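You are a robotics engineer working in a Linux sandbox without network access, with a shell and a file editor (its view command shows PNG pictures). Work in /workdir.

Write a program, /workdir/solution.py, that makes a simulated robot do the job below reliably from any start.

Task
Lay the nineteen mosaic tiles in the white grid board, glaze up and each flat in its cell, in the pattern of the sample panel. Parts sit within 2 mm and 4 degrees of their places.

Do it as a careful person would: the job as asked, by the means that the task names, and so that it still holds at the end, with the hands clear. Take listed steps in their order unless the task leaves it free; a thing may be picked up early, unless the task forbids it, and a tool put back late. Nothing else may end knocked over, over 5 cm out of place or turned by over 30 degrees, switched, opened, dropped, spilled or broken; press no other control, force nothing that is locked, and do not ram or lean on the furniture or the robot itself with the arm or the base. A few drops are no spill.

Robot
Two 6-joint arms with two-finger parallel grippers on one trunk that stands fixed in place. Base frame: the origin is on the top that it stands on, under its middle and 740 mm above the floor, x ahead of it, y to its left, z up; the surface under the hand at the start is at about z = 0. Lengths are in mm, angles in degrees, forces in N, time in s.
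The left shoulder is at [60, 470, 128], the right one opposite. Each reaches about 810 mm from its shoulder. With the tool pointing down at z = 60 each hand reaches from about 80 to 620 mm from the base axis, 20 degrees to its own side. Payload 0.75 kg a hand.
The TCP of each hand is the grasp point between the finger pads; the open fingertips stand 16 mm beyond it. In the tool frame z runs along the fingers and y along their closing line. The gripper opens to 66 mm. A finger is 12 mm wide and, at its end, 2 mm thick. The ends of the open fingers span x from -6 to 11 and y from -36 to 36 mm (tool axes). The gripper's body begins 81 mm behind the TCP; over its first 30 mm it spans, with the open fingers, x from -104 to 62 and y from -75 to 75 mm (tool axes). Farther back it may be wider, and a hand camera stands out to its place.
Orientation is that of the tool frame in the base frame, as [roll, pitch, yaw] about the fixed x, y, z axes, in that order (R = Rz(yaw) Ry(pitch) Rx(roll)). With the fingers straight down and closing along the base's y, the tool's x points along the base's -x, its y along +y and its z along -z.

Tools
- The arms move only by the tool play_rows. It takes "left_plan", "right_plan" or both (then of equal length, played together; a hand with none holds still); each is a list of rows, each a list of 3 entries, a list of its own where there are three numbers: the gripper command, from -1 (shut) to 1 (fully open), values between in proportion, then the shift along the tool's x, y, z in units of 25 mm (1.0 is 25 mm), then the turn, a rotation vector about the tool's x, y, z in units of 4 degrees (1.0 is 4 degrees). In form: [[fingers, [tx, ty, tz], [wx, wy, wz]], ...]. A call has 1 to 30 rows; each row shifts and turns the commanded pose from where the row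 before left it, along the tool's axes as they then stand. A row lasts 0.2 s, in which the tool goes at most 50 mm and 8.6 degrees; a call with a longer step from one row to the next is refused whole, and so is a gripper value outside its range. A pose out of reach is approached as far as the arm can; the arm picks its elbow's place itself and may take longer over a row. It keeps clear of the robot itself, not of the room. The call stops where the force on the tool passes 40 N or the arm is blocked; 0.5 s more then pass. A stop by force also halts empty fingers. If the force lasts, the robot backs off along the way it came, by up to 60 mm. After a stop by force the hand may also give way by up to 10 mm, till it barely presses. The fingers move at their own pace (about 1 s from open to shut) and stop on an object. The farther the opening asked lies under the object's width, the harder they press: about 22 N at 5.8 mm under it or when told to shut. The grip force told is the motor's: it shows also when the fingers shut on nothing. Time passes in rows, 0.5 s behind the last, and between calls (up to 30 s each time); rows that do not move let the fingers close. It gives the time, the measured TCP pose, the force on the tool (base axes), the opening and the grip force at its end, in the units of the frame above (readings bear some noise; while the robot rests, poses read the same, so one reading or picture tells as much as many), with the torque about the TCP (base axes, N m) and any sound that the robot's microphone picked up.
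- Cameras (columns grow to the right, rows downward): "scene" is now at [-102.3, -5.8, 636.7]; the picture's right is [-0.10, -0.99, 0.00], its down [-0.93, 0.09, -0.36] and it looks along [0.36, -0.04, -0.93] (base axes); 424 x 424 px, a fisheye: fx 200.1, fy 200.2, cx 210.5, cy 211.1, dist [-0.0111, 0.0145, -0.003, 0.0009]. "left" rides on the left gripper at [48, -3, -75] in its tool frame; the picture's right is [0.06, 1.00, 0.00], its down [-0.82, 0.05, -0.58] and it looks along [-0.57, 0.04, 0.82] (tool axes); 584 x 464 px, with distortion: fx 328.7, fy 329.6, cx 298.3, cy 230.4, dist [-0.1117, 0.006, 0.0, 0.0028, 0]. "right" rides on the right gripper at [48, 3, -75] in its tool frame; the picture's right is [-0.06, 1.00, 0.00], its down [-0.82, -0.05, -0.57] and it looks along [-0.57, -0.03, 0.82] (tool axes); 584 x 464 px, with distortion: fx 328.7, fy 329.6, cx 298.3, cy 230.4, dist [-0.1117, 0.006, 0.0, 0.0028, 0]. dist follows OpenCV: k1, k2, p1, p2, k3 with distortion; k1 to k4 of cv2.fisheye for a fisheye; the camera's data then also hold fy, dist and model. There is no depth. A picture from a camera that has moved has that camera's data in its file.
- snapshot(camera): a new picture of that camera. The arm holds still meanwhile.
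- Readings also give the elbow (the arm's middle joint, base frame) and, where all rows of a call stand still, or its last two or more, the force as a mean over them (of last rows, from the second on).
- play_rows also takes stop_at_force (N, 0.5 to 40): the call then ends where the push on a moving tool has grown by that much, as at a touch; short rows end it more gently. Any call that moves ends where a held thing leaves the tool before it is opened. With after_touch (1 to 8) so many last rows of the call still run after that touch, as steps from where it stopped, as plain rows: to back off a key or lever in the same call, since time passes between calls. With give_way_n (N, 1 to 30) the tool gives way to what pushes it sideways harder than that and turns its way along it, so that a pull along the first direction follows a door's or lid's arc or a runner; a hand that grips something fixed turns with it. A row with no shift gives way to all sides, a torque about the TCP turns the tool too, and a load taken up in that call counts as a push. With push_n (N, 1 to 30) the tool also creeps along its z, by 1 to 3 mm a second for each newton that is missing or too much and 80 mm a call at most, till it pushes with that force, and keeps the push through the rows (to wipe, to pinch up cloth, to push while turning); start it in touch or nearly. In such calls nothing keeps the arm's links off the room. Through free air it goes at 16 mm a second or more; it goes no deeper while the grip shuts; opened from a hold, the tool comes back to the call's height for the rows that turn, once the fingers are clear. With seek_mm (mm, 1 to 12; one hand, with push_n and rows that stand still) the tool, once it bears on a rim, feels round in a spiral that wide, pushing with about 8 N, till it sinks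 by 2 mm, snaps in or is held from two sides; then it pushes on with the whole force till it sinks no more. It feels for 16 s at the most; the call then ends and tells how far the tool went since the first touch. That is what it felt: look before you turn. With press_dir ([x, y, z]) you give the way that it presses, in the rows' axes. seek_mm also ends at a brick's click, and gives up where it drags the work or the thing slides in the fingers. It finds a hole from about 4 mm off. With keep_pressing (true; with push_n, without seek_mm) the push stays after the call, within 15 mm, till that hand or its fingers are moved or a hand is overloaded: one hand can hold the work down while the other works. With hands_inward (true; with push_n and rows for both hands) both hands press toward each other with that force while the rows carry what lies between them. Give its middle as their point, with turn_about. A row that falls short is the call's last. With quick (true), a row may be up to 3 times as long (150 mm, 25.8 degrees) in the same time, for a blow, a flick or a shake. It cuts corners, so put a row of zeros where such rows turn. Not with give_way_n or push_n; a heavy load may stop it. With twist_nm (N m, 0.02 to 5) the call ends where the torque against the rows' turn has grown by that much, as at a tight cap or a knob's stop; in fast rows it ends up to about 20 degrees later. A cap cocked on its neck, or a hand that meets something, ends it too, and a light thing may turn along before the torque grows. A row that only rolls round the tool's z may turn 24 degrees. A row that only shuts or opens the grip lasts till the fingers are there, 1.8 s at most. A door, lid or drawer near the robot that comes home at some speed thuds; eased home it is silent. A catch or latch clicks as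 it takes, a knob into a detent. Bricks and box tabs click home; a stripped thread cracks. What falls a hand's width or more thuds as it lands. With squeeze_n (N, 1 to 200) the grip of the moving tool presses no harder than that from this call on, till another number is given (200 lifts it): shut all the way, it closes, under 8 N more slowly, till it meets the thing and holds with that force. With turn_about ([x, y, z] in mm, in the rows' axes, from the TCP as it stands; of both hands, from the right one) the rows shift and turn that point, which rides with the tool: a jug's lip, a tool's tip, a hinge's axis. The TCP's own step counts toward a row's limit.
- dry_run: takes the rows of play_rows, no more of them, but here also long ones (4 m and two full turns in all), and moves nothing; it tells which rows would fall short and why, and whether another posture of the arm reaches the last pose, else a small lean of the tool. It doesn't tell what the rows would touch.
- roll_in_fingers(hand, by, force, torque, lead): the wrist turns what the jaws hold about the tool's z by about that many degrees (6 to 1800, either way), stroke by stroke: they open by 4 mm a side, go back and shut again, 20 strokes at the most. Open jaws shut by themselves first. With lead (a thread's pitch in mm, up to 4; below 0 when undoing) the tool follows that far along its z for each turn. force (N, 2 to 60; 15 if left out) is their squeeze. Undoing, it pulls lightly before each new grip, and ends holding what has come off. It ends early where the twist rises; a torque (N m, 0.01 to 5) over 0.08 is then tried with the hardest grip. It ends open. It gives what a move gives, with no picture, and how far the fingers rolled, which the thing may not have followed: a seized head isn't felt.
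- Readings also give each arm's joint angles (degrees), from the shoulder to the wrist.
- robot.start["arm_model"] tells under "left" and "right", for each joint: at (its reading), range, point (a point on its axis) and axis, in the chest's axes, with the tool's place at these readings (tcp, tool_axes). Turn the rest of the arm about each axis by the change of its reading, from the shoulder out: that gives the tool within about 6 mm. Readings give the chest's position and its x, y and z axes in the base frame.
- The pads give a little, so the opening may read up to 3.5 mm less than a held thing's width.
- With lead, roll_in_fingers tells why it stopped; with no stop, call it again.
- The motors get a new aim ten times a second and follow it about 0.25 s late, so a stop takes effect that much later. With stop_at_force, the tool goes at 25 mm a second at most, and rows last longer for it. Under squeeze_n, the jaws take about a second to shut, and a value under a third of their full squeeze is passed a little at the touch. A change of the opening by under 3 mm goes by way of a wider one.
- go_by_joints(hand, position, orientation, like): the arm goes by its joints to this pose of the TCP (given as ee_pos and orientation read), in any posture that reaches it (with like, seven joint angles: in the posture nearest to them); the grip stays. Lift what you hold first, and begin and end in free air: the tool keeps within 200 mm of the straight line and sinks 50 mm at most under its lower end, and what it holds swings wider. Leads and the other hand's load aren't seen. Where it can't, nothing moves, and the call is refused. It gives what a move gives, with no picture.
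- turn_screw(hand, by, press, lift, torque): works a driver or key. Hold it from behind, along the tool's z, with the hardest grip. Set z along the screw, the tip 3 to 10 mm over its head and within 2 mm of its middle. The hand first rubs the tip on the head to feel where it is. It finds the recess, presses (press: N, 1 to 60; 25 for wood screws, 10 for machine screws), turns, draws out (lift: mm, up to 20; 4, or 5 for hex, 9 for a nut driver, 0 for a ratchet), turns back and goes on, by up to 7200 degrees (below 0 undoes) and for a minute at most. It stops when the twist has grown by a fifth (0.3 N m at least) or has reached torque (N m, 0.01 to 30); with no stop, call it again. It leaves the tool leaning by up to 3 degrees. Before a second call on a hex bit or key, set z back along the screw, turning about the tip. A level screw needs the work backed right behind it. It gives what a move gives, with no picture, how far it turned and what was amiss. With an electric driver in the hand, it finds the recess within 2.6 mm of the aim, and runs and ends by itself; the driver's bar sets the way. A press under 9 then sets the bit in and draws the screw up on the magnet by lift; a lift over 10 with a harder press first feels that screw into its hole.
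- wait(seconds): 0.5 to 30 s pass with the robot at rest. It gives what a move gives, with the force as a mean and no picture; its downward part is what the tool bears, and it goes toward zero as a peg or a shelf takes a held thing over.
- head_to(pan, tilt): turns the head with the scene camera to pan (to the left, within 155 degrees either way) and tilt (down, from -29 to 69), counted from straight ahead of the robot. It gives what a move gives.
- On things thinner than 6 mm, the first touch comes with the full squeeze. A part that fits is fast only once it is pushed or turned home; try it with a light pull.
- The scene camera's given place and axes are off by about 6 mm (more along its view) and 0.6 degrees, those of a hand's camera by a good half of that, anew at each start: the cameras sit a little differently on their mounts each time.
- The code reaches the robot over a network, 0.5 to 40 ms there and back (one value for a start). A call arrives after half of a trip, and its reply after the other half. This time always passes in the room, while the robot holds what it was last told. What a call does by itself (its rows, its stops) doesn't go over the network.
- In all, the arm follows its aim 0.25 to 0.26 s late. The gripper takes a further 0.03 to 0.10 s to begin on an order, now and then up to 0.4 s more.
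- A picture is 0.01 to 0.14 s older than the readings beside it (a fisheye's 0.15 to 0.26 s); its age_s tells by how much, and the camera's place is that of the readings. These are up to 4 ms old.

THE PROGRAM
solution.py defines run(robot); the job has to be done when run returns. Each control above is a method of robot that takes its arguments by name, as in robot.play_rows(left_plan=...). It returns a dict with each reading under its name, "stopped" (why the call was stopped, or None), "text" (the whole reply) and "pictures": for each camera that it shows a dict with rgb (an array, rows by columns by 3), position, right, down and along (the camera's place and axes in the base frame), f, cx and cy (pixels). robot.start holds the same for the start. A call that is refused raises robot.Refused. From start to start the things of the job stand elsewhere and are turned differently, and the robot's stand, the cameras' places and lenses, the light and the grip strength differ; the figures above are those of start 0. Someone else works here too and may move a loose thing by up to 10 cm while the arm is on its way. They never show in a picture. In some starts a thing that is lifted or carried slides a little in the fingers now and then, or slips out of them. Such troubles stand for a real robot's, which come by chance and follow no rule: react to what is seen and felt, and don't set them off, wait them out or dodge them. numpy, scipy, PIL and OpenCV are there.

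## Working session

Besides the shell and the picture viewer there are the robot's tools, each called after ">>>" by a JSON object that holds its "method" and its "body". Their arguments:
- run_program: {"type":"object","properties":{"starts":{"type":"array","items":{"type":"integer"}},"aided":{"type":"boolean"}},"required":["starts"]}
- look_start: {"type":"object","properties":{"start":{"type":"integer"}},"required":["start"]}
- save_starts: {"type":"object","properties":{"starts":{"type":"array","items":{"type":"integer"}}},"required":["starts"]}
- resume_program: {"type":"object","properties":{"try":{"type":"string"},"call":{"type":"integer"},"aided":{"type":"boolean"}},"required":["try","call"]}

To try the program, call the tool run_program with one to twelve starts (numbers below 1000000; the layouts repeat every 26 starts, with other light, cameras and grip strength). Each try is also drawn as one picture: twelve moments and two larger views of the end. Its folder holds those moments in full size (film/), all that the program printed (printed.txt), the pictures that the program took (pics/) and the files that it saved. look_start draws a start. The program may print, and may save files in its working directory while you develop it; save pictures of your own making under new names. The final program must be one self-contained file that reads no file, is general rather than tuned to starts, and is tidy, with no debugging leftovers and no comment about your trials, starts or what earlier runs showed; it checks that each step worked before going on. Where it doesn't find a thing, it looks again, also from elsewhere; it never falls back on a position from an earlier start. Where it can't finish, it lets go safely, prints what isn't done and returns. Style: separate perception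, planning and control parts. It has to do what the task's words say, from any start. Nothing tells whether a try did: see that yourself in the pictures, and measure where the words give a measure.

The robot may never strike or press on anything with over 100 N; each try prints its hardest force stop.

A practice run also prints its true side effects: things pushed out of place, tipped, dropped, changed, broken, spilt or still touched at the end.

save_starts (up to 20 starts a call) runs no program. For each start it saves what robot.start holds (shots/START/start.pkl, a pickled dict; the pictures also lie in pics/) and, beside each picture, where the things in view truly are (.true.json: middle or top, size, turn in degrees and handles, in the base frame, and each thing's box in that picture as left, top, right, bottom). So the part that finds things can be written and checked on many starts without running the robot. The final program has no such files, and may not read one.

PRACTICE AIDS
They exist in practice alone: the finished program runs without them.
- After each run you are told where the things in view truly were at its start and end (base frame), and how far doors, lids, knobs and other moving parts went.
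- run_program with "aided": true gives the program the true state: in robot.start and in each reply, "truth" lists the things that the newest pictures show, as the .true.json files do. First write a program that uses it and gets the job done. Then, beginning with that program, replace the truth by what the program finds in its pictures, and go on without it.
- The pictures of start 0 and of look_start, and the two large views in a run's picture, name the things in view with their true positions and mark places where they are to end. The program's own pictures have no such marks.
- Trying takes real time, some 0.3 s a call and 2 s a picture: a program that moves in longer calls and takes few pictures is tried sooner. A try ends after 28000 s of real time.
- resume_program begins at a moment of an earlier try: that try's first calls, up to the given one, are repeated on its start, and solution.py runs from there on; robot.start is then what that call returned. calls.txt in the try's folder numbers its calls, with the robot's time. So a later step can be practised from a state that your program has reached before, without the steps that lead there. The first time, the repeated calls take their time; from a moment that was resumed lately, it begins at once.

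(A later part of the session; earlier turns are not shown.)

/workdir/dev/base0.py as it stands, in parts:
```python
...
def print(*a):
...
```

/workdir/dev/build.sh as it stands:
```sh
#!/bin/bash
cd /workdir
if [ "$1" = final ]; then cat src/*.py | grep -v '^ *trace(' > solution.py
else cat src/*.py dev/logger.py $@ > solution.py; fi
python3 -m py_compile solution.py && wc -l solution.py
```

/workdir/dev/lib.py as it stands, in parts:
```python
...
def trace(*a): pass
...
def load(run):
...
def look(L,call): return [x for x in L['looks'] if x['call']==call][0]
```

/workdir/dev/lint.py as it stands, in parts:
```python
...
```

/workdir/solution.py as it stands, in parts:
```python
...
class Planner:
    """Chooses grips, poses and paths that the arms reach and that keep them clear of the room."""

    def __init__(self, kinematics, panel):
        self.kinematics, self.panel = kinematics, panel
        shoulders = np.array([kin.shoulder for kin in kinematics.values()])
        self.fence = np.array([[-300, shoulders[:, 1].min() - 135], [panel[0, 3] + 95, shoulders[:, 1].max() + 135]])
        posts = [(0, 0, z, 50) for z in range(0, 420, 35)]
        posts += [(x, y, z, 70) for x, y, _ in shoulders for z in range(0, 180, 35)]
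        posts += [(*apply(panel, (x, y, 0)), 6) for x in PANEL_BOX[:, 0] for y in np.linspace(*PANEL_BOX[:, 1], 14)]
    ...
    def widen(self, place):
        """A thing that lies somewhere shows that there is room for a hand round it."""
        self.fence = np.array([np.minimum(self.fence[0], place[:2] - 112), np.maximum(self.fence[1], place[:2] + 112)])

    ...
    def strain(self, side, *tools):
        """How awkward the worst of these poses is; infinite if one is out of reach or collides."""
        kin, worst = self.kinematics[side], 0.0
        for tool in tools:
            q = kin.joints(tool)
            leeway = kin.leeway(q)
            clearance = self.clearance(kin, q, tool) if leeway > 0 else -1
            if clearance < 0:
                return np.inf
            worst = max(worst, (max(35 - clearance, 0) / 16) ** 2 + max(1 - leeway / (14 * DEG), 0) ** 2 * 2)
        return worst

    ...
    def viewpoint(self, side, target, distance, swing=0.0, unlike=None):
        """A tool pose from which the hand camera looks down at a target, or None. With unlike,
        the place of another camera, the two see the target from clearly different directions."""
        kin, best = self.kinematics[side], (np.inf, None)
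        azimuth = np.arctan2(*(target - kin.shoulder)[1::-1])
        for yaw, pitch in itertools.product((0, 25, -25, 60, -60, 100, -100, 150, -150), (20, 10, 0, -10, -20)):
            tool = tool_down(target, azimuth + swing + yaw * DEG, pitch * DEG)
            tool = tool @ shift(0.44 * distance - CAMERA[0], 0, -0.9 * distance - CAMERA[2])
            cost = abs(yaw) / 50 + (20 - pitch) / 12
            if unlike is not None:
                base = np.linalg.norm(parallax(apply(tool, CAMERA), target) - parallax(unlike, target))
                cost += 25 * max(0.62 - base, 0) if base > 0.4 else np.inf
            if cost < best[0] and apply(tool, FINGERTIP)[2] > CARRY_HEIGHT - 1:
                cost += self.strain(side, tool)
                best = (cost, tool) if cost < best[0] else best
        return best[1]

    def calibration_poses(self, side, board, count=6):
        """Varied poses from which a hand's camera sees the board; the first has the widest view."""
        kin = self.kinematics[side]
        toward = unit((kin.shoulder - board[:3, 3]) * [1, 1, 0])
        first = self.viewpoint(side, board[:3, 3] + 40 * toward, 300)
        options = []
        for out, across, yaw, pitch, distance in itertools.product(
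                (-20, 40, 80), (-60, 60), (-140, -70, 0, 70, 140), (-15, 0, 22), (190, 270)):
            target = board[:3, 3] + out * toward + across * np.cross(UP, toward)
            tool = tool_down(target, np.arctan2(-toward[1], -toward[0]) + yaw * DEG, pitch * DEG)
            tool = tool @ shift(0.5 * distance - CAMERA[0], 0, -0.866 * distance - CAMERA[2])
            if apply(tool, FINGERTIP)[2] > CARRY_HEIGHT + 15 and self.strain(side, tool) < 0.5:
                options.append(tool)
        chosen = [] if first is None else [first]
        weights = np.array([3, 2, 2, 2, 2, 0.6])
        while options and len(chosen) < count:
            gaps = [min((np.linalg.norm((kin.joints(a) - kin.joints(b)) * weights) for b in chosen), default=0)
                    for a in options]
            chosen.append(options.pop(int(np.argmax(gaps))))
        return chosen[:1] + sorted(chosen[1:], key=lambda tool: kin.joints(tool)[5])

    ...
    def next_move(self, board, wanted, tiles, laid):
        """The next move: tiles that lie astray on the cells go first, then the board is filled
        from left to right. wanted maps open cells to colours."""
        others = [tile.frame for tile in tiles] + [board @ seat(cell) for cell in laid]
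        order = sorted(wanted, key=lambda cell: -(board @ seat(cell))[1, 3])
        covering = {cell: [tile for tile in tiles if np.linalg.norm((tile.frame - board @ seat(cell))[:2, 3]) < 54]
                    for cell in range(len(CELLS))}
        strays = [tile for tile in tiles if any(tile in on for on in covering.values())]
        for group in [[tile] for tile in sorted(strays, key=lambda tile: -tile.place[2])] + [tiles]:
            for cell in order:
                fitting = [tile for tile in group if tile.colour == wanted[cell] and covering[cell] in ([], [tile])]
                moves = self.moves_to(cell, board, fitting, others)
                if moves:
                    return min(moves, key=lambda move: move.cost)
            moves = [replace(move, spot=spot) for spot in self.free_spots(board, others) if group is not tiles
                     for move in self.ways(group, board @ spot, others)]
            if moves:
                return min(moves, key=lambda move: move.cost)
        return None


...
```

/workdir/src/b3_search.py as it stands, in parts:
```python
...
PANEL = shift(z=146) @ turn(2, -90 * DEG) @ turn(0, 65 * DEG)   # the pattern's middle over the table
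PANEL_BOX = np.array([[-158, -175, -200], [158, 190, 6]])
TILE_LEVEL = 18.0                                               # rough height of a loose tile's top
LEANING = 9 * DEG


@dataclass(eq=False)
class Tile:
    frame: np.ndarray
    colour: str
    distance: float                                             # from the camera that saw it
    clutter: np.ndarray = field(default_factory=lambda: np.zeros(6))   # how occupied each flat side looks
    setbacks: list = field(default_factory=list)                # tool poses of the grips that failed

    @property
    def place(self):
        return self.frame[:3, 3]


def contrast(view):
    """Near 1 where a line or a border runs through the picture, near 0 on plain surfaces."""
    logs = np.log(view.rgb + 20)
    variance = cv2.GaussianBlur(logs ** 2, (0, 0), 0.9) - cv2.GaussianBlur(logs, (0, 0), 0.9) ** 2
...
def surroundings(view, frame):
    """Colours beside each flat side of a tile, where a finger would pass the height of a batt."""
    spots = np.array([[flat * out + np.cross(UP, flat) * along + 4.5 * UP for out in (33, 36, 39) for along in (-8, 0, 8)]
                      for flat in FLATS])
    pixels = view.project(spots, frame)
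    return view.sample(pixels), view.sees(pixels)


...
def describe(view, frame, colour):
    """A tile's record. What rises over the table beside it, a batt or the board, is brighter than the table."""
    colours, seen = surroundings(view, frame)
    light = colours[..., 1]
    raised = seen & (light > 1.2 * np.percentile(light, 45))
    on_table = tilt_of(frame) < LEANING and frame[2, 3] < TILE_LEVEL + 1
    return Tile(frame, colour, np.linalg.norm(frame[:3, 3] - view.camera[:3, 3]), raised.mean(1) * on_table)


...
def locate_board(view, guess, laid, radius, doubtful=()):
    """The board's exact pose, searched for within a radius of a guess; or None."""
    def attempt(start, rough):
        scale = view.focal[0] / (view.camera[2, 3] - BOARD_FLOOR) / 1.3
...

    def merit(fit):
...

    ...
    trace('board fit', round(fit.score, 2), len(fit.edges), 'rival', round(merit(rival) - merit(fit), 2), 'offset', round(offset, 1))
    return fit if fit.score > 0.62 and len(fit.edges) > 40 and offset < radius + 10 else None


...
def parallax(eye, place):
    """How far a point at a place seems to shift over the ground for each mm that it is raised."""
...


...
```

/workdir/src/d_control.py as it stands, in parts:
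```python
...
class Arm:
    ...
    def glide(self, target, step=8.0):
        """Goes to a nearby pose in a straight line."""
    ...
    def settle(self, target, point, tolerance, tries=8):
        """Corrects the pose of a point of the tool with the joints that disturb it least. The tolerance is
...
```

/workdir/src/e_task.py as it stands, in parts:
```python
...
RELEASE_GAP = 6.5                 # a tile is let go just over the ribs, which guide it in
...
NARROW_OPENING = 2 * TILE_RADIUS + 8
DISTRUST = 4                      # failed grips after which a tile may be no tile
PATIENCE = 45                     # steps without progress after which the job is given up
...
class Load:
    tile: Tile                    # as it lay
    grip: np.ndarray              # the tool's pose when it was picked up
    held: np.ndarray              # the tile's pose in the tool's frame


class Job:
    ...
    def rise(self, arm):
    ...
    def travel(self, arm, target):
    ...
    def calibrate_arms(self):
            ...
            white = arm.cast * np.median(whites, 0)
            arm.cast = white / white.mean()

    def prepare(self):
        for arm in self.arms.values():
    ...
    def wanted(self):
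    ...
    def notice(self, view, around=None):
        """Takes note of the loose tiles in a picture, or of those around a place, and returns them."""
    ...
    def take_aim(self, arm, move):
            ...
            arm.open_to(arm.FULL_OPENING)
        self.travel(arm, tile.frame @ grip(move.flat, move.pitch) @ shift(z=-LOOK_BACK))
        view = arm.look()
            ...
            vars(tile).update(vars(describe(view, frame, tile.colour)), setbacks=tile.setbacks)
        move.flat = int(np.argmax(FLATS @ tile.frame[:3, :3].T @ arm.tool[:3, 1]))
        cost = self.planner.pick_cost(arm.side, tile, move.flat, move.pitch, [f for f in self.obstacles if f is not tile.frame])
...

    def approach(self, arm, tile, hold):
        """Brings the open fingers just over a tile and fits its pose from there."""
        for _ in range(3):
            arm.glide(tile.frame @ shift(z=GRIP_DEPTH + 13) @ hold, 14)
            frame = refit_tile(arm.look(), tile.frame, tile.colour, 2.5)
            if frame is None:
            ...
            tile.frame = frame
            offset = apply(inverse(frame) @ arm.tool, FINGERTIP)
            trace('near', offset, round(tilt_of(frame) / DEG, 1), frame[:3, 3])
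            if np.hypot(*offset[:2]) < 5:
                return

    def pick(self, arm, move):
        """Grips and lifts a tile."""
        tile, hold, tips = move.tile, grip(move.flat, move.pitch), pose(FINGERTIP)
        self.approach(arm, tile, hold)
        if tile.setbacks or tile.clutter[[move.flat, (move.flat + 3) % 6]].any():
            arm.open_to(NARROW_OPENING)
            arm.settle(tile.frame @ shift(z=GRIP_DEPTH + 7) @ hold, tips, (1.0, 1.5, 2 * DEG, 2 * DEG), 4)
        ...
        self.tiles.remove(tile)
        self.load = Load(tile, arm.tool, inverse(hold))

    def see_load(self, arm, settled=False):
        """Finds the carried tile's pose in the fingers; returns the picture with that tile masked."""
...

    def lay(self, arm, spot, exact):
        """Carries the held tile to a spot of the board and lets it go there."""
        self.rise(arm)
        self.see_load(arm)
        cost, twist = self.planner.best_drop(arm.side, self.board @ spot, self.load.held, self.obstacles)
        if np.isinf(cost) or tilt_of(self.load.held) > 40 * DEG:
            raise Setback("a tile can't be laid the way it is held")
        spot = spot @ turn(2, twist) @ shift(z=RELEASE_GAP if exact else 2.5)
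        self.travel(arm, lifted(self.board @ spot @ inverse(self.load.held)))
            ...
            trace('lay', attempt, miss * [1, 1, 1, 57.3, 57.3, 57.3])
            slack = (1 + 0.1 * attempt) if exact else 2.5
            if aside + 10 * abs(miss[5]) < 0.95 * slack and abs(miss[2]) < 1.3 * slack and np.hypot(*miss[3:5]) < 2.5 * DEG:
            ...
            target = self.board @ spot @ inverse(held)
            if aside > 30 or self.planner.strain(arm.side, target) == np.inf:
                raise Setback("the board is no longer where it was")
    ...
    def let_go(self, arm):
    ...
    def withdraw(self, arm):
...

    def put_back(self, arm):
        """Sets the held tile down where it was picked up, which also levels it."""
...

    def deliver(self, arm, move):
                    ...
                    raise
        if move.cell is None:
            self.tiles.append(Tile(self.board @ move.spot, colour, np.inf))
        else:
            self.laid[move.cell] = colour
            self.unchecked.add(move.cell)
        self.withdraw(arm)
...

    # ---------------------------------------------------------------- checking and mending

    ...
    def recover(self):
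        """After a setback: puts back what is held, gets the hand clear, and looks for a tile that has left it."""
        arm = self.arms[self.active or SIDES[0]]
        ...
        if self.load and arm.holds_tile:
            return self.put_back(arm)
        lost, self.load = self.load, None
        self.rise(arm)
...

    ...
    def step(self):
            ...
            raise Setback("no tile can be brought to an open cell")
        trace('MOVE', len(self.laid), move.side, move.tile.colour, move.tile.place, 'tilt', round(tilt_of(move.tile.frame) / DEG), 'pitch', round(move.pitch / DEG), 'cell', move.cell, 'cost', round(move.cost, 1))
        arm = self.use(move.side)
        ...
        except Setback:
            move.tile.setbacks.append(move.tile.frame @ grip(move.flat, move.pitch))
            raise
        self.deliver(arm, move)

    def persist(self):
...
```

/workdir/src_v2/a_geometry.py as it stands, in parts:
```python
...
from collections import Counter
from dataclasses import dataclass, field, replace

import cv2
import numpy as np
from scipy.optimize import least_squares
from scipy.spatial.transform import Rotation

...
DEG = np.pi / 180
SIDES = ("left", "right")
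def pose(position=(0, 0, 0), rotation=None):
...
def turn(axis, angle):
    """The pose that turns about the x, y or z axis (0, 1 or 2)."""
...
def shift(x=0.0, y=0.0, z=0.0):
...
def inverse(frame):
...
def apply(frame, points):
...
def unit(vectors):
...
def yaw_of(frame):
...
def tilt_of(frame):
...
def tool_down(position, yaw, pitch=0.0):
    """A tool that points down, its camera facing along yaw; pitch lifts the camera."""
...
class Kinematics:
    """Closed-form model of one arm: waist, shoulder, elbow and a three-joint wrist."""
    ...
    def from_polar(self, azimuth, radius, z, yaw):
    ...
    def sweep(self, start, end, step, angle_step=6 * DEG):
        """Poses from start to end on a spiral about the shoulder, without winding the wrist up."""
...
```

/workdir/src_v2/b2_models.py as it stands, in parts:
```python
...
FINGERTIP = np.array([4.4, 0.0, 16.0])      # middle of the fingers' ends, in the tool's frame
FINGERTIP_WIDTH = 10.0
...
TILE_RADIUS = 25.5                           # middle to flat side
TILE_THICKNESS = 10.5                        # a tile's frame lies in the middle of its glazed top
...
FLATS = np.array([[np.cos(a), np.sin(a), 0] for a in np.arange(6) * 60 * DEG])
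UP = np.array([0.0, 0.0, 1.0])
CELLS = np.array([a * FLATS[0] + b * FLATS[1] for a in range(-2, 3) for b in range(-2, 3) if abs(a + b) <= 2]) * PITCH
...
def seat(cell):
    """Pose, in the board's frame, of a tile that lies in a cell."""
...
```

View /workdir/v/a.png

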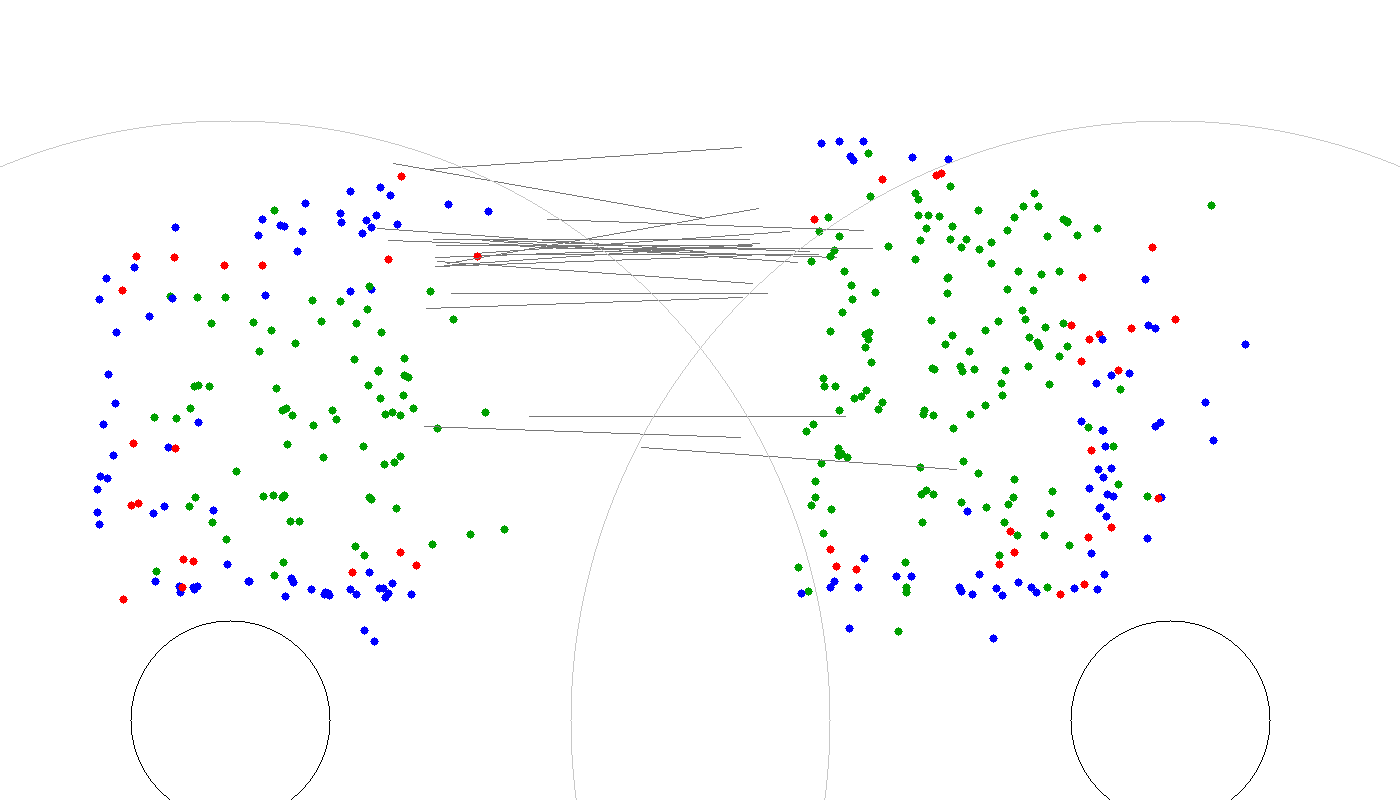

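```bash
cd /workdir && rm -rf src_v3 && cp -r src src_v3 && cat > src/c_planning.py <<'E'


# ======================================================================
# Planning
# ======================================================================

GRIP_DEPTH = 7.0                  # of the fingertips under a tile's top
PITCHES = np.array([0, 10, -10, 20, -20, 30, -30]) * DEG
STEEP_PITCHES = np.array([5, -5, 15, -15, 25, -25, 35, -35, 40, -40, 45, -45]) * DEG
POOR_GRIP = 6.0                   # cost from which on steep, off-centre and askew grips are weighed too
CARRY_HEIGHT = 60.0               # of the fingertips over the table
LOOK_BACK = 75.0
RELAY_COST = 7.0
RELAY_SPOTS = [shift(x, y, TILE_THICKNESS) for x in (-121, 121) for y in (-109, 109)]

CAMERA = np.array([48.0, 0.0, -75.0])
# Balls (x, y, z, radius) in the tool's frame that enclose the hand's body and its open fingers.
BODY = np.array([(52, 0, -81, 17), (0, -58, -90, 26), (0, 58, -90, 26), (-45, 0, -122, 22), (-88, -12, -118, 30),
                 (-88, 12, -118, 30), (0, 0, -110, 42), (0, 0, -155, 42), (0, 0, -200, 42)])
HAND = np.r_[BODY, [(x, sign * y, z, radius) for sign in (-1, 1)
                    for x, y, z, radius in ((4, 32, 10, 4), (2, 44, -25, 18), (0, 48, -55, 28))]]
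FOOT_BERTH = np.array([(-15, 0, -138, 201), (0, -34, -38, 156), (0, 34, -38, 156)])   # what the robot keeps off its feet


def box_distance(points, box):
    beyond = np.maximum(box[0] - points, points - box[1])
    return np.linalg.norm(np.maximum(beyond, 0), axis=1) + np.minimum(beyond.max(1), 0)


def hexagon_distance(points, frame):
    return (apply(inverse(frame), points) @ FLATS.T).max(1) - TILE_RADIUS


def at_height(tool, height):
    return shift(z=height - apply(tool, FINGERTIP)[2]) @ tool


def lifted(tool):
    return at_height(tool, max(CARRY_HEIGHT, apply(tool, FINGERTIP)[2]))


@dataclass(frozen=True)
class Grip:
    """How the fingers take a tile: across which flat sides, how pitched, how far off-centre and askew."""
    flat: int
    pitch: float
    slide: int = 0                # in steps of ALONG_STEP, toward the camera
    twist: float = 0.0

    @cached_property
    def tool(self):
        """The tool's pose in the tile's frame."""
        depth = min(GRIP_DEPTH, TILE_THICKNESS - 1 - FINGERTIP_WIDTH / 2 * abs(np.sin(self.pitch)))
        tips = tool_down((self.slide * ALONG_STEP, 0, -depth), self.twist, self.pitch)
        return turn(2, (self.flat * 60 - 90) * DEG) @ tips @ pose(-FINGERTIP)

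    @property
    def held(self):
        """The tile's pose in the tool's frame, once the fingers have squared it up."""
        return inverse(replace(self, twist=0.0).tool)

    @property
    def steep(self):
        return abs(self.pitch) > PITCHES.max() + DEG

    def clutter(self, tile):
        """How occupied the places of the two fingers look."""
        return max(tile.clutter[flat % 6, 1 + step:4 + step].mean()
                   for flat, step in ((self.flat, -self.slide), (self.flat + 3, self.slide)))


PLAIN_GRIPS = [Grip(*style) for style in itertools.product(range(6), PITCHES)]
ODD_GRIPS = [Grip(*style) for style in itertools.product(
    range(6), np.r_[PITCHES, STEEP_PITCHES], (0, -1, 1), (0, -9 * DEG, 9 * DEG))]


@dataclass
class Move:
    cost: float
    side: str
    tile: Tile
    grip: Grip
    cell: int = None              # None where the tile goes to a relay spot
    spot: np.ndarray = None       # where it goes, in the board's frame


class Planner:
    """Chooses grips, poses and paths that the arms reach and that keep them clear of the room."""

    def __init__(self, kinematics, panel):
        self.kinematics, self.panel = kinematics, panel
        shoulders = np.array([kin.shoulder for kin in kinematics.values()])
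        self.fence = np.array([[-300, shoulders[:, 1].min() - 135], [panel[0, 3] + 95, shoulders[:, 1].max() + 135]])
        self.posts = np.array([(0, 0, z, 56) for z in range(0, 420, 35)]
                              + [(x, y, z, 74) for x, y, _ in shoulders for z in range(0, 180, 35)])
        self.rated = {}

    def widen(self, place):
        """A thing that lies somewhere shows that there is room for a hand round it."""
        self.fence = np.array([np.minimum(self.fence[0], place[:2] - 112), np.maximum(self.fence[1], place[:2] + 112)])

    def clearance(self, kin, q, tool):
        """The least room, beyond what they need, between the hand or elbow and what stands about."""
        balls, radii = apply(tool, HAND[:, :3]), HAND[:, 3]
        elbow, foot = kin.elbow(q)[:2], np.r_[kin.shoulder[:2], 18]
        return min((balls[:, 2] - radii)[:len(BODY)].min() - 28,
                   (np.linalg.norm(apply(tool, FOOT_BERTH[:, :3]) - foot, axis=1) - FOOT_BERTH[:, 3]).min(),
                   (np.minimum(balls[:, :2] - self.fence[0], self.fence[1] - balls[:, :2]).min(1) - radii).min(),
                   np.min([elbow - self.fence[0], self.fence[1] - elbow]) - 40,
                   (box_distance(apply(inverse(self.panel), balls), PANEL_BOX) - radii).min() - 6,
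                   (cdist(balls, self.posts[:, :3]) - radii[:, None] - self.posts[:, 3]).min())

    def strain(self, side, *tools, slack=0.0):
        """How awkward the worst of these poses is; infinite if one is out of reach or collides.
        A slack of 1 uses up part of the margins, for poses that have turned out otherwise than planned."""
        kin, worst = self.kinematics[side], 0.0
        for tool in tools:
            q = kin.joints(tool)
            leeway = kin.leeway(q)
            clearance = self.clearance(kin, q, tool) if leeway > -3.5 * DEG * slack else -np.inf
            if clearance < -5 * slack:
                return np.inf
            worst = max(worst, (max(32 - clearance, 0) / 14) ** 2 + max(1 - leeway / (14 * DEG), 0) ** 2 * 2)
        return worst

    def route(self, side, start, end, step=32):
        """Poses, one a row, that lead from start to end, drawing the hand in, out or up where needed."""
        kin, best = self.kinematics[side], (-np.inf, None)
        height = min(max(apply(t, FINGERTIP)[2] for t in (start, end)), 150)
        for level, radius in [(None, None), *itertools.product((height, 220), (520, 440, 360, 290))]:
            stops = [start, end]
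            if radius:
                stops[1:1] = [at_height(kin.from_polar(polar[0], radius, 0, polar[3]) @ turn(1, np.pi), level)
                              for polar in map(kin.polar, stops)]
            poses = [tool for a, b in zip(stops, stops[1:]) for tool in kin.sweep(a, b, step)]
            joints = [kin.joints(tool) for tool in [start] + poses]
            room = [self.clearance(kin, q, tool) for q, tool in zip(joints, [start] + poses)]
            leeway = [kin.leeway(q) for q in joints]
            if min(leeway) < min(leeway[0], leeway[-1], 0) - 2 * DEG:
                continue
            spare = min(room) - min(room[0], room[-1], 20)
            if spare > -3:
                return poses
            if spare > best[0] and min(room) > -6:
                best = spare, poses
        return best[1]

    def viewpoint(self, side, target, distance, swing=0.0, unlike=None):
        """A tool pose from which the hand camera looks down at a target, or None. With unlike,
        the place of another camera, the two see the target from clearly different directions."""
        kin, best = self.kinematics[side], (np.inf, None)
        azimuth = np.arctan2(*(target - kin.shoulder)[1::-1])
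        for yaw, pitch in itertools.product((0, 25, -25, 60, -60, 100, -100, 150, -150), (20, 10, 0, -10, -20)):
            tool = tool_down(target, azimuth + swing + yaw * DEG, pitch * DEG)
            tool = tool @ shift(0.44 * distance - CAMERA[0], 0, -0.9 * distance - CAMERA[2])
            cost = abs(yaw) / 50 + (20 - pitch) / 12
            if unlike is not None:
                base = np.linalg.norm(parallax(apply(tool, CAMERA), target) - parallax(unlike, target))
                cost += 25 * max(0.62 - base, 0) if base > 0.4 else np.inf
            if cost < best[0] and apply(tool, FINGERTIP)[2] > CARRY_HEIGHT - 1:
                cost += self.strain(side, tool)
                best = (cost, tool) if cost < best[0] else best
        return best[1]

    def calibration_poses(self, side, board, count=6):
        """Varied poses from which a hand's camera sees the board; the first has the widest view."""
        kin = self.kinematics[side]
        toward = unit((kin.shoulder - board[:3, 3]) * [1, 1, 0])
        first = self.viewpoint(side, board[:3, 3] + 40 * toward, 300)
        options = []
        for out, across, yaw, pitch, distance in itertools.product(
                (-20, 40, 80), (-60, 60), (-140, -70, 0, 70, 140), (-15, 0, 22), (190, 270)):
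            target = board[:3, 3] + out * toward + across * np.cross(UP, toward)
            tool = tool_down(target, np.arctan2(-toward[1], -toward[0]) + yaw * DEG, pitch * DEG)
            tool = tool @ shift(0.5 * distance - CAMERA[0], 0, -0.866 * distance - CAMERA[2])
            if apply(tool, FINGERTIP)[2] > CARRY_HEIGHT + 15 and self.strain(side, tool) < 0.3:
                options.append(tool)
        chosen = [] if first is None else [first]
        weights = np.array([3, 2, 2, 2, 2, 0.6])
        while options and len(chosen) < count:
            gaps = [min((np.linalg.norm((kin.joints(a) - kin.joints(b)) * weights) for b in chosen), default=0)
                    for a in options]
            chosen.append(options.pop(int(np.argmax(gaps))))
        return chosen[:1] + sorted(chosen[1:], key=lambda tool: kin.joints(tool)[5])

    def pick_cost(self, side, tile, grip, others, slack=0.0):
        tool = tile.frame @ grip.tool
        cost = self.strain(side, tool, tool @ shift(z=-LOOK_BACK), lifted(tool), slack=slack)
        if np.isinf(cost):
            return cost
        tips = apply(tool, [FINGERTIP + [x, y, 0] for x in (-6, 6) for y in (-38, -30, 30, 38)])
        blocked = any(hexagon_distance(tips, other).min() < 2 and other[2, 3] > tips[:, 2].min() - 2
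                      for other in tile.neighbours(others))
        failures = sum((abs(failed[:3, 1] @ tool[:3, 1]) > 0.9) + (np.trace(failed[:3, :3].T @ tool[:3, :3]) > 2.98)
                       for failed in tile.setbacks)
        oddness = 0.8 * abs(grip.slide) + 8 * abs(grip.twist) + 30 * max(-grip.pitch - 30 * DEG, 0)
        return (cost + 12 * blocked + 15 * grip.clutter(tile) + 4 * failures + oddness
                + 2 * abs(tool[2, 1]) + (tilt_of(tool) / (25 * DEG)) ** 2)

    def grips(self, tile, others):
        """The best grip on a tile, with its cost, for each side and pitch."""
        key = (tile.frame.tobytes(), tile.clutter.tobytes(), len(tile.setbacks), len(tile.neighbours(others)),
               (self.fence // 5).tobytes())
        if key not in self.rated:
            best = self.rated[key] = {}
            sides = [side for side in SIDES if np.linalg.norm(tile.place - self.kinematics[side].shoulder) < 810]
            for choice in (PLAIN_GRIPS, ODD_GRIPS):
                for side, grip in itertools.product(sides, choice):
                    cost = self.pick_cost(side, tile, grip, others)
                    if cost < best.get((side, grip.pitch), [np.inf])[0]:
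                        best[side, grip.pitch] = cost, grip
                if any(cost < POOR_GRIP for cost, _ in best.values()):
                    break
        return self.rated[key]

    def best_drop(self, side, board, spot, held, others, slack=0.0):
        """Cost and turn of the best way to lay a held tile on a spot of the board: with
        few tiles beside the fingers, and with the camera over the board."""
        options = []
        for k in range(6):
            tool = board @ spot @ turn(2, k * 60 * DEG) @ inverse(held)
            cost = self.strain(side, tool, lifted(tool), slack=slack)
            if cost < np.inf:
                beside = apply(tool, [FINGERTIP + [0, y, 0] for y in (-42, 42)])
                neighbours = sum(np.linalg.norm(beside[:, :2] - other[:2, 3], axis=1).min() < 32 for other in others)
                outside = np.linalg.norm(apply(tool, FINGERTIP + [50, 0, 0])[:2] - board[:2, 3]) > 130
                cost += 0.6 * neighbours + 0.7 * outside + abs(self.kinematics[side].joints(tool)[5]) / 8
            options.append((cost, k * 60 * DEG))
        return min(options)

    def ways(self, tiles, board, spot, others, cell=None):
        """The moves that bring one of the tiles straight to a spot. From a steep grip the
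        camera can't guide a tile into a cell."""
        drops = {}
        for tile in tiles:
            for (side, pitch), (cost, grip) in self.grips(tile, others).items():
                if cell is not None and grip.steep:
                    continue
                if (side, pitch) not in drops:
                    drops[side, pitch] = (self.best_drop(side, board, spot, Grip(0, pitch).held, others)[0]
                                          + (cell is not None) * (pitch / ((14 if pitch < 0 else 18) * DEG)) ** 2)
                cost += drops[side, pitch] + 2 * len(tile.setbacks) - tile.place[1] / 400
                if cost < np.inf:
                    yield Move(cost, side, tile, grip, cell, spot)

    def free_spots(self, board, others):
        return [spot for spot in RELAY_SPOTS
                if all(np.linalg.norm((board @ spot)[:2, 3] - other[:2, 3]) > 62 for other in others)]

    def moves_to(self, cell, board, candidates, others):
        """Moves that bring one of the candidates to a cell, or, where no grip suits both places,
        to a corner of the board from which it is picked up anew."""
        moves = list(self.ways(candidates, board, seat(cell), others, cell))
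        if candidates and min((move.cost for move in moves), default=np.inf) > RELAY_COST:
            for spot in self.free_spots(board, others):
                relayed = Tile(board @ spot, candidates[0].colour, 0)
                onward = min((move.cost for move in self.ways([relayed], board, seat(cell), others, cell)), default=np.inf)
                if onward < np.inf:
                    moves += [replace(move, cost=move.cost + onward + RELAY_COST)
                              for move in self.ways(candidates, board, spot, others)]
        return moves

    def next_move(self, board, wanted, tiles, laid):
        """The next move: tiles that lie astray on the cells go first, then the board is filled
        from left to right. wanted maps open cells to colours."""
        others = [tile.frame for tile in tiles] + [board @ seat(cell) for cell in laid]
        order = sorted(wanted, key=lambda cell: -(board @ seat(cell))[1, 3])
        covering = {cell: [tile for tile in tiles if np.linalg.norm((tile.frame - board @ seat(cell))[:2, 3]) < 54]
                    for cell in range(len(CELLS))}
        strays = [tile for tile in tiles if any(tile in on for on in covering.values())]
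        for group in [[tile] for tile in sorted(strays, key=lambda tile: -tile.place[2])] + [tiles]:
            for cell in order:
                fitting = [tile for tile in group if tile.colour == wanted[cell] and covering[cell] in ([], [tile])]
                moves = self.moves_to(cell, board, fitting, others)
                if moves:
                    return min(moves, key=lambda move: move.cost)
            moves = [move for spot in self.free_spots(board, others) if group is not tiles
                     for move in self.ways(group, board, spot, others)]
            if moves:
                return min(moves, key=lambda move: move.cost)
        return None
E
python3 - <<'E'
import re
p='/workdir/src/a_geometry.py'; s=open(p).read()
s=s.replace("from dataclasses import dataclass, field, replace\n","from dataclasses import dataclass, field, replace\nfrom functools import cached_property\n")
s=s.replace("from scipy.spatial.transform","from scipy.spatial.distance import cdist\nfrom scipy.spatial.transform")
open(p,'w').write(s)
p='/workdir/src/b3_search.py'; s=open(p).read()
s=s.replace("LEANING = 9 * DEG\n","LEANING = 9 * DEG\nALONG_STEP = 6.0                                                # between the places looked at along a flat side\n")
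s=s.replace("""    clutter: np.ndarray = field(default_factory=lambda: np.zeros(6))   # how occupied each flat side looks
""","""    clutter: np.ndarray = field(default_factory=lambda: np.zeros((6, 5)))   # how occupied it looks along each side
""")
s=s.replace("""        return self.frame[:3, 3]

""","""        return self.frame[:3, 3]

    def neighbours(self, frames):
        return [frame for frame in frames if frame is not self.frame and np.linalg.norm(frame[:2, 3] - self.place[:2]) < 80]

""",1)
s=s.replace("""    spots = np.array([[flat * out + np.cross(UP, flat) * along + 4.5 * UP for out in (33, 36, 39) for along in (-8, 0, 8)]
                      for flat in FLATS])
""","""    spots = np.array([[[flat * out + np.cross(UP, flat) * step * ALONG_STEP + 4.5 * UP for out in (33, 36, 39)]
                       for step in range(-2, 3)] for flat in FLATS])
""")
s=s.replace("raised.mean(1) * on_table","raised.mean(2) * on_table")
s=s.replace("    return fit if fit.score > 0.62 and len(fit.edges) > 40 and offset < radius + 10 else None",
"    return fit if fit.score > 0.62 and len(fit.edges) > (40 if offset > 4 else 22) and offset < radius + 10 else None")
open(p,'w').write(s)
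E
cat > dev/t40.py <<'E'
exec(open('dev/lib.py').read())
# check the sign of slide against the clutter columns
for flat in (0,2):
  g=Grip(flat,0.0,1); tips=apply(g.tool,[FINGERTIP+[0,33,0],FINGERTIP+[0,-33,0]])
  for t in tips:
    k=np.argmax(FLATS@t); print(flat,k,round(t@np.cross(UP,FLATS[k]),1))
K={'left':Kinematics((60,470,128)),'right':Kinematics((60,-470,128))}
T=pickle.load(open('dev/layouts.pkl','rb')); rng=np.random.default_rng(0)
known={0:(590,91),13:(596,85),9:(584,100),2:(614,103),4:(572,100)}
t0=time.time(); n=0; C=[]
for s,(things,panel) in T.items():
    xy=known.get(s) or (panel[:2,3] if panel is not None and 540<panel[0,3]<630 and panel[1,3]>30 else (596,100))
    P=Planner(K,shift(*xy)@PANEL); tiles=[t for t in things if 'tile' in t['name']]
    for t in tiles: P.widen(np.array(t['centre']))
    for t in tiles:
        for rep in range(1 if t['tilt']<5 else 4):
            a=rng.uniform(0,2*np.pi); f=pose(t['centre'])@turn(2,a)@turn(0,t['tilt']*DEG)@turn(2,-a+rng.uniform(0,1.05))@shift(z=5.25)
            G=P.grips(Tile(f,'white',0),[]); n+=1
            c,g=min(G.values(),key=lambda x:x[0],default=(np.inf,None)); C.append(c)
            if c>6: print(s,t['centre'],t['tilt'],round(a/DEG),'panel',xy,round(c,1),g and (g.flat,round(g.pitch/DEG),g.slide,round(g.twist/DEG)),len(G))
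print(n,time.time()-t0,np.percentile(C,[50,90,97]))
E
python3 dev/t40.py
```

```text
0 0 -6.0
0 3 6.0
2 2 -6.0
2 5 6.0
1 [181.0, 577.0, 13.0] 17 191 panel [554.  91.] 7.8 (1, -20, 0, 9) 8
21 [569.0, 212.0, 5.0] 0 308 panel (596, 100) inf None 0
22 [524.0, 223.0, 13.0] 18 322 panel (596, 100) inf None 0
22 [524.0, 223.0, 13.0] 18 192 panel (596, 100) inf None 0
22 [524.0, 223.0, 13.0] 18 257 panel (596, 100) 7.9 (4, 0, 1, -9) 10
22 [524.0, 223.0, 13.0] 18 246 panel (596, 100) inf None 0
521 23.72396683692932 [0.   1.31 4.12]
```

```bash
cd /workdir && cat > dev/t41.py <<'E'
exec(open('dev/lib.py').read())
K={'left':Kinematics((60,470,128)),'right':Kinematics((60,-470,128))}
rng=np.random.default_rng(0)
def test(name,gen,n=40):
    out=[]; bad=[]
    for i in range(n):
        P=Planner(K,shift(596,rng.uniform(40,150))@PANEL); p,tilt=gen(P); P.widen(np.array(p)); a=rng.uniform(0,6.28)
        f=pose(p)@turn(2,a)@turn(0,tilt*DEG)@turn(2,-a+rng.uniform(0,1.05)); t=Tile(f,'white',0)
        board=shift(330,100,16)@turn(2,rng.uniform(-.2,.2))
        m=P.moves_to(9,board,[t],[f]); c=min((x.cost for x in m),default=np.inf); out.append(c)
        if c>25: bad.append((np.round(p).astype(int).tolist(),round(P.panel[1,3]),tilt,round(a/DEG),round(c,1),len(P.grips(t,[f]))))
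    print(name,np.round(np.percentile(np.minimum(out,99),[25,50,75,90]),1),len(bad)); [print('    ',b) for b in bad]
def near_panel(sign,lo,hi,tilt=0,xmax=645):
    def g(P):
        while 1:
            p=np.array((rng.uniform(520,xmax),P.panel[1,3]+sign*rng.uniform(lo,hi),10.5+tilt/2))
            if min(np.linalg.norm(p[:2]-k.shoulder[:2]) for k in K.values())<690: return p,tilt
    return g
def foot(sign,tilt=0):
    def g(P):
        a=rng.uniform(-1.3,1.0)*sign; r=rng.uniform(128,140); return (60+r*np.cos(a),sign*470+r*np.sin(a),10.5+tilt/2),tilt
    return g
test('left of panel',near_panel(1,188,215)); test('right of panel',near_panel(-1,188,230))
test('left lean',near_panel(1,195,260,20)); test('right lean',near_panel(-1,200,330,20))
test('foot',foot(1)); test('foot lean',foot(1,20))
E
time python3 dev/t41.py
```

```text
left of panel [2.1 3.6 5.2 6.3] 0
right of panel [3.1 4.8 6.5 9.1] 0
left lean [0.1 1.6 3.5 5. ] 0
right lean [3.2 4.1 4.8 7. ] 1
     ([602, -121, 20], 103, 20, 169, inf, 1)
foot [4.7 6.  7.3 8.3] 2
     ([161, 550, 10], 102, 0, 138, inf, 0)
     ([139, 571, 10], 136, 0, 48, inf, 0)
foot lean [ 4.9  6.7 10.  26.1] 4
     ([162, 559, 20], 100, 20, 219, inf, 0)
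     ([149, 567, 20], 63, 20, 210, inf, 0)
     ([171, 541, 20], 44, 20, 240, inf, 0)
     ([139, 577, 20], 133, 20, 146, inf, 0)
real	0m43.882s
user	0m43.352s
sys	0m0.156s
```

```bash
cd /workdir && python3 - <<'E'
p='/workdir/src/c_planning.py'; s=open(p).read()
def rep(a,b,n=1):
    global s
    assert s.count(a)>=1,a
    s=s.replace(a,b) if n==0 else s.replace(a,b,n)
rep('''    @property
    def steep(self):
        return abs(self.pitch) > PITCHES.max() + DEG
''','''    @property
    def excess(self):
        """By how much the grip is too steep for the camera to guide a tile into a cell."""
        return self.pitch - np.clip(self.pitch, PITCHES.min(), PITCHES.max())

    @property
    def set_down(self):
        """A pose, in the tool's frame, to bring onto a surface; from a steep grip the tile lands edge first."""
        return replace(self, pitch=self.pitch - self.excess).held @ shift(z=-30 * abs(np.sin(self.excess)))
''')
rep("30 * max(-grip.pitch - 30 * DEG, 0)","30 * max(-grip.excess, 0)")
rep('''            for choice in (PLAIN_GRIPS, ODD_GRIPS):
                for side, grip in itertools.product(sides, choice):
                    cost = self.pick_cost(side, tile, grip, others)
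                    if cost < best.get((side, grip.pitch), [np.inf])[0]:
                        best[side, grip.pitch] = cost, grip
                if any(cost < POOR_GRIP for cost, _ in best.values()):
                    break
''','''            for choice, slack, enough in ((PLAIN_GRIPS, 0, 6), (ODD_GRIPS, 0, 25), (ODD_GRIPS, 0.9, 0)):
                for side, grip in itertools.product(sides, choice):
                    cost = self.pick_cost(side, tile, grip, others, slack)
                    if cost < best.get((side, grip.pitch), [np.inf])[0]:
                        best[side, grip.pitch] = cost, grip
                if any(cost < enough for cost, _ in best.values()):
                    break
''')
rep('''        """The best grip on a tile, with its cost, for each side and pitch."""
''','''        """The best grip on a tile, with its cost, for each side and pitch. Steep, off-centre
        and askew grips are weighed only where no plain one is good."""
''')
rep("POOR_GRIP = 6.0                   # cost from which on steep, off-centre and askew grips are weighed too\n","")
rep('''        """The moves that bring one of the tiles straight to a spot. From a steep grip the
        camera can't guide a tile into a cell."""
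''','''        """The moves that bring one of the tiles straight to a spot, which may be a cell's seat."""
''')
rep("if cell is not None and grip.steep:","if cell is not None and grip.excess:")
rep("Grip(0, pitch).held, others)[0]","Grip(0, pitch).set_down, others)[0]")
rep('''    def moves_to(self''','''    def set_down(self, side, board, spots, grip, others):
        """The best of these relay spots for a held tile, and the tool's pose there; or None."""
        drops = [(*self.best_drop(side, board, spot, grip.set_down, others, 1), spot) for spot in spots]
        cost, twist, spot = min(drops, key=lambda drop: drop[0], default=(np.inf, 0, None))
        return (spot, board @ spot @ turn(2, twist) @ inverse(grip.set_down)) if cost < np.inf else None

    def moves_to(self''')
open(p,'w').write(s)

p='/workdir/src/e_task.py'; s=open(p).read()
rep('''    grip: np.ndarray              # the tool's pose when it was picked up
''','''    grip: Grip
    tool: np.ndarray              # the tool's pose when it was picked up
''')
rep('''            arm.cast = white / white.mean()
''','''            arm.cast = white / white.mean()
        self.planner.panel = shift(*(self.board - rough)[:2, 3]) @ self.planner.panel
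''')
rep("self.travel(arm, tile.frame @ grip(move.flat, move.pitch) @ shift(z=-LOOK_BACK))","self.travel(arm, tile.frame @ move.grip.tool @ shift(z=-LOOK_BACK))")
a=s.index("        move.flat = int(np.argmax(FLATS"); b=s.index("    def approach(")
s=s[:a]+'''        move.grip = replace(move.grip, flat=int(np.argmax(FLATS @ tile.frame[:3, :3].T @ arm.tool[:3, 1])))
        cost = self.planner.pick_cost(arm.side, tile, move.grip, self.obstacles, 1.2)
        best = self.planner.grips(tile, self.obstacles).get((arm.side, move.grip.pitch), [np.inf])[0]
        trace('aim', round(cost, 1), round(best, 1), tile.clutter.mean(1), move.grip)
        return (tile.colour == before.colour and np.linalg.norm(tile.place - before.place) < 25
                and cost < min(best + 8, np.inf) and (cost < best + 1.5 < 8 or before.distance < 220))

'''+s[b:]
rep('''    def approach(self, arm, tile, hold):
        """Brings the open fingers just over a tile and fits its pose from there."""
        for _ in range(3):
            arm.glide(tile.frame @ shift(z=GRIP_DEPTH + 13) @ hold, 14)
''','''    def approach(self, arm, tile, grip):
        """Brings the open fingers just over a tile and fits its pose from there, unless the view is too flat."""
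        for _ in range(3):
            arm.glide(tile.frame @ shift(z=GRIP_DEPTH + 13) @ grip.tool, 14)
            if grip.excess < 0:
                return
''')
rep('''            offset = apply(inverse(frame) @ arm.tool, FINGERTIP)
''','''            offset = apply(arm.tool, FINGERTIP) - apply(frame @ shift(z=GRIP_DEPTH + 13) @ grip.tool, FINGERTIP)
''')
rep("            if np.hypot(*offset[:2]) < 5:\n","            if np.linalg.norm(np.cross(offset, frame[:3, 2])) < 5:\n")
rep('''        tile, hold, tips = move.tile, grip(move.flat, move.pitch), pose(FINGERTIP)
        self.approach(arm, tile, hold)
        if tile.setbacks or tile.clutter[[move.flat, (move.flat + 3) % 6]].any():
''','''        tile, hold, tips = move.tile, move.grip.tool, pose(FINGERTIP)
        self.approach(arm, tile, move.grip)
        if tile.setbacks or move.grip.clutter(tile):
''')
rep('''        self.load = Load(tile, arm.tool, inverse(hold))
''','''        self.load = Load(tile, move.grip, arm.tool, move.grip.held)
        from_foot = (tile.place - arm.kin.shoulder) * [1, 1, 0]
        if np.linalg.norm(from_foot) < FOOT_RADIUS + 40:
            arm.glide(pose(4 * unit(from_foot) + 2 * UP) @ arm.tool)
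''')
rep('''        """Grips and lifts a tile."""''','''        """Grips a tile, and draws one that lies against the arm's foot away from it."""''')
rep('''    def lay(self, arm, spot, exact):
        """Carries the held tile to a spot of the board and lets it go there."""
        self.rise(arm)
        self.see_load(arm)
        cost, twist = self.planner.best_drop(arm.side, self.board @ spot, self.load.held, self.obstacles)
''','''    def lay(self, arm, cell):
        """Carries the held tile to a cell, guides it over the middle by sight and lets it go."""
        self.rise(arm)
        self.see_load(arm)
        cost, twist = self.planner.best_drop(arm.side, self.board, seat(cell), self.load.held, self.obstacles, 1)
''')
rep("spot = spot @ turn(2, twist) @ shift(z=RELEASE_GAP if exact else 2.5)","spot = seat(cell) @ turn(2, twist) @ shift(z=RELEASE_GAP)")
rep("slack = (1 + 0.1 * attempt) if exact else 2.5","slack = 1 + 0.1 * attempt")
rep("self.planner.strain(arm.side, target) == np.inf","self.planner.strain(arm.side, target, slack=1.5) == np.inf")
a=s.index("    def put_back("); b=s.index("    # ---------------------------------------------------------------- checking")
s=s[:a]+'''    def set_down(self, arm, tool, tile):
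        """Lowers the held tile onto a surface, which also levels it; tile is its record as it then lies."""
        self.travel(arm, lifted(tool))
        arm.glide(shift(z=5) @ tool, 6)
        arm.settle(shift(z=1.5) @ tool, pose(FINGERTIP), (2.5, 1.5, 3 * DEG, 3 * DEG), 3)
        self.let_go(arm)
        self.tiles.append(tile)
        self.withdraw(arm)

    def set_aside(self, arm, spots):
        """Sets the held tile down on the best of these relay spots, or else where it was picked up."""
        load = self.load
        relay = self.planner.set_down(arm.side, self.board, spots, load.grip, self.obstacles)
        if relay is None:
            load.tile.setbacks.append(load.tool)
            return self.set_down(arm, load.tool, load.tile)
        spot, tool = relay
        self.set_down(arm, tool, Tile(self.board @ spot @ turn(2, yaw_of(tool) - yaw_of(self.board) + 90 * DEG), load.tile.colour, np.inf))
        self.notice(arm.look(), self.tiles[-1].place)

    def deliver(self, arm, cell):
        """Lays the held tile in a cell. One that slips out over the cell counts as laid till checked."""
        colour = self.load.tile.colour
        for attempts_left in (2, 1, 0):
            try:
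                self.lay(arm, cell)
                break
            except Setback as setback:
                trace('SETBACK', 'lay:', setback)
                aside = np.linalg.norm(apply(arm.tool, FINGERTIP)[:2] - (self.board @ seat(cell))[:2, 3])
                if not arm.holds_tile and aside < 20:
                    self.load = None
                    break
                if not arm.holds_tile or not attempts_left:
                    raise
        self.laid[cell] = colour
        self.unchecked.add(cell)
        self.withdraw(arm)

'''+s[b:]
rep('''        """After a setback: puts back what is held, gets the hand clear, and looks for a tile that has left it."""''',
'''        """After a setback: sets down what is held, gets the hand clear, and looks for a tile that has left it."""''')
rep('''            return self.put_back(arm)
''','''            from_corner = any(np.linalg.norm((self.board @ spot)[:3, 3] - self.load.tile.place) < 30 for spot in RELAY_SPOTS)
            return self.set_aside(arm, [] if from_corner else self.planner.free_spots(self.board, self.obstacles))
''')
rep("'pitch', round(move.pitch / DEG),","'grip', round(move.grip.pitch / DEG), move.grip.slide, round(move.grip.twist / DEG),")
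rep("move.tile.setbacks.append(move.tile.frame @ grip(move.flat, move.pitch))","move.tile.setbacks.append(move.tile.frame @ move.grip.tool)")
rep('''        self.deliver(arm, move)
''','''        if move.cell is None:
            self.set_aside(arm, [move.spot])
        else:
            self.deliver(arm, move.cell)
''')
rep("DISTRUST = 4 ","FOOT_RADIUS = 105.0\nDISTRUST = 4 ")
open(p,'w').write(s)
E
dev/build.sh && python3 dev/lint.py; time python3 dev/t41.py; grep -n "no clear way" -B6 runs/013_start0/out.txt runs/013_start2/out.txt | cut -c1-160 | grep -v "board fit"
```

```text
1895 solution.py
unused at in jacobian
unused .0 in genexpr
unused .0 in genexpr
unused .0 in genexpr
unused .0 in genexpr
unused across in slope
unused .0 in genexpr
unused .0 in genexpr
unused taken in rib_edges
unused view in fit_fingers
unused tool in fit_fingers
unused spread in fit_fingers
unused f in lambda
unused image in best_place
unused .0 in genexpr
unused signs in find_board
unused view in read_pattern
unused panel in read_pattern
unused white in read_pattern
unused .0 in genexpr
unused .0 in genexpr
unused flat in surroundings
unused step in surroundings
unused .0 in genexpr
unused .0 in genexpr
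unused .0 in genexpr
unused .0 in genexpr
unused cell in parallaxes
unused .0 in genexpr
unused colour in seating
unused .0 in genexpr
unused errors in residuals
unused frame in residuals
unused .0 in genexpr
unused step in route
unused level in route
unused .0 in genexpr
unused .0 in genexpr
unused .0 in genexpr
unused .0 in genexpr
unused .0 in genexpr
unused .0 in genexpr
unused others in free_spots
unused .0 in genexpr
unused side in set_down
unused others in set_down
unused .0 in genexpr
unused .0 in genexpr
unused covering in next_move
unused .0 in genexpr
unused .0 in genexpr
unused .0 in genexpr
unused .0 in genexpr
unused .0 in genexpr
unused .0 in genexpr
unused .0 in genexpr
unused .0 in genexpr
unused globals ['cell', 'flat']
unused methods []
left of panel [2.1 3.6 5.2 6.3] 0
right of panel [3.1 4.8 6.5 9.1] 0
left lean [0.1 1.6 3.5 5. ] 0
right lean [3.2 4.1 4.8 7. ] 0
foot [4.7 6.  7.  7.7] 0
foot lean [ 4.9  6.7  9.7 14.5] 3
     ([162, 559, 20], 100, 20, 219, inf, 0)
     ([149, 567, 20], 63, 20, 210, inf, 0)
     ([171, 541, 20], 44, 20, 240, inf, 0)
runs/013_start0/out.txt-828-[847]   tile blue [ 622.4 -151.1    8.5] 1 d 281 err [-1.6 -1.2 -1.7] true tilt 0
runs/013_start0/out.txt:834:[859] SETBACK no clear way for the left arm
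--
runs/013_start0/out.txt-884-[943]   tile green [ 449.7 -289.1   20.8] 0 d 259 err [-1.3 -1.1 -4.4] true tilt 0
runs/013_start0/out.txt-887-[947]   tile green [ 453.7 -284.3   17.6] 0 d 408 err [ 2.7  3.7 -7.6] true tilt 0
runs/013_start0/out.txt-889-[949]   tile green [ 451.1 -283.8   18.8] 0 d 399 err [ 0.1  4.2 -6.5] true tilt 0
runs/013_start0/out.txt:890:[949] SETBACK no clear way for the right arm
--
runs/013_start2/out.txt-978-[904]   board [317.6 106.1  15.6] 179.4 0.11
runs/013_start2/out.txt-979-[904]   apparent white 0.79 42 [0.8 0.4] -0.3
runs/013_start2/out.txt-980-[904]   apparent white 0.74 42 [0.1 0.4] -0.3
runs/013_start2/out.txt-981-[904] SEATING 10 white [ 0.6 -0.2 -1.2] [ 0.   0.  -0.3] true [289.0, 57.0, 21.0] tilt 0
runs/013_start2/out.txt-982-[904] MOVE 14 right white [-101.4 -723.7   20.4] tilt 21 pitch 10 cell 5 cost 3.9
runs/013_start2/out.txt:983:[904] SETBACK no clear way for the right arm
runs/013_start2/out.txt-984-[904] MOVE 14 left white [504.7 404.   14.5] tilt 43 pitch 20 cell 5 cost 4.1
runs/013_start2/out.txt-985-[910] SETBACK a tile is no longer where it was
runs/013_start2/out.txt-986-[910] MOVE 14 right white [-101.4 -723.7   20.4] tilt 21 pitch -10 cell 5 cost 7.1
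runs/013_start2/out.txt-987-[916] SETBACK a tile is no longer where it was
runs/013_start2/out.txt-988-[916] MOVE 14 right white [ 219.5 -299.8    7.9] tilt 0 pitch 10 cell 5 cost 8.1
runs/013_start2/out.txt:989:[916] SETBACK no clear way for the right arm
runs/013_start2/out.txt-990-[916] MOVE 14 right white [ 219.5 -299.8    7.9] tilt 0 pitch 10 cell 5 cost 11.1
runs/013_start2/out.txt:991:[916] SETBACK no clear way for the right arm
real	0m43.032s
user	0m40.526s
sys	0m0.166s
```

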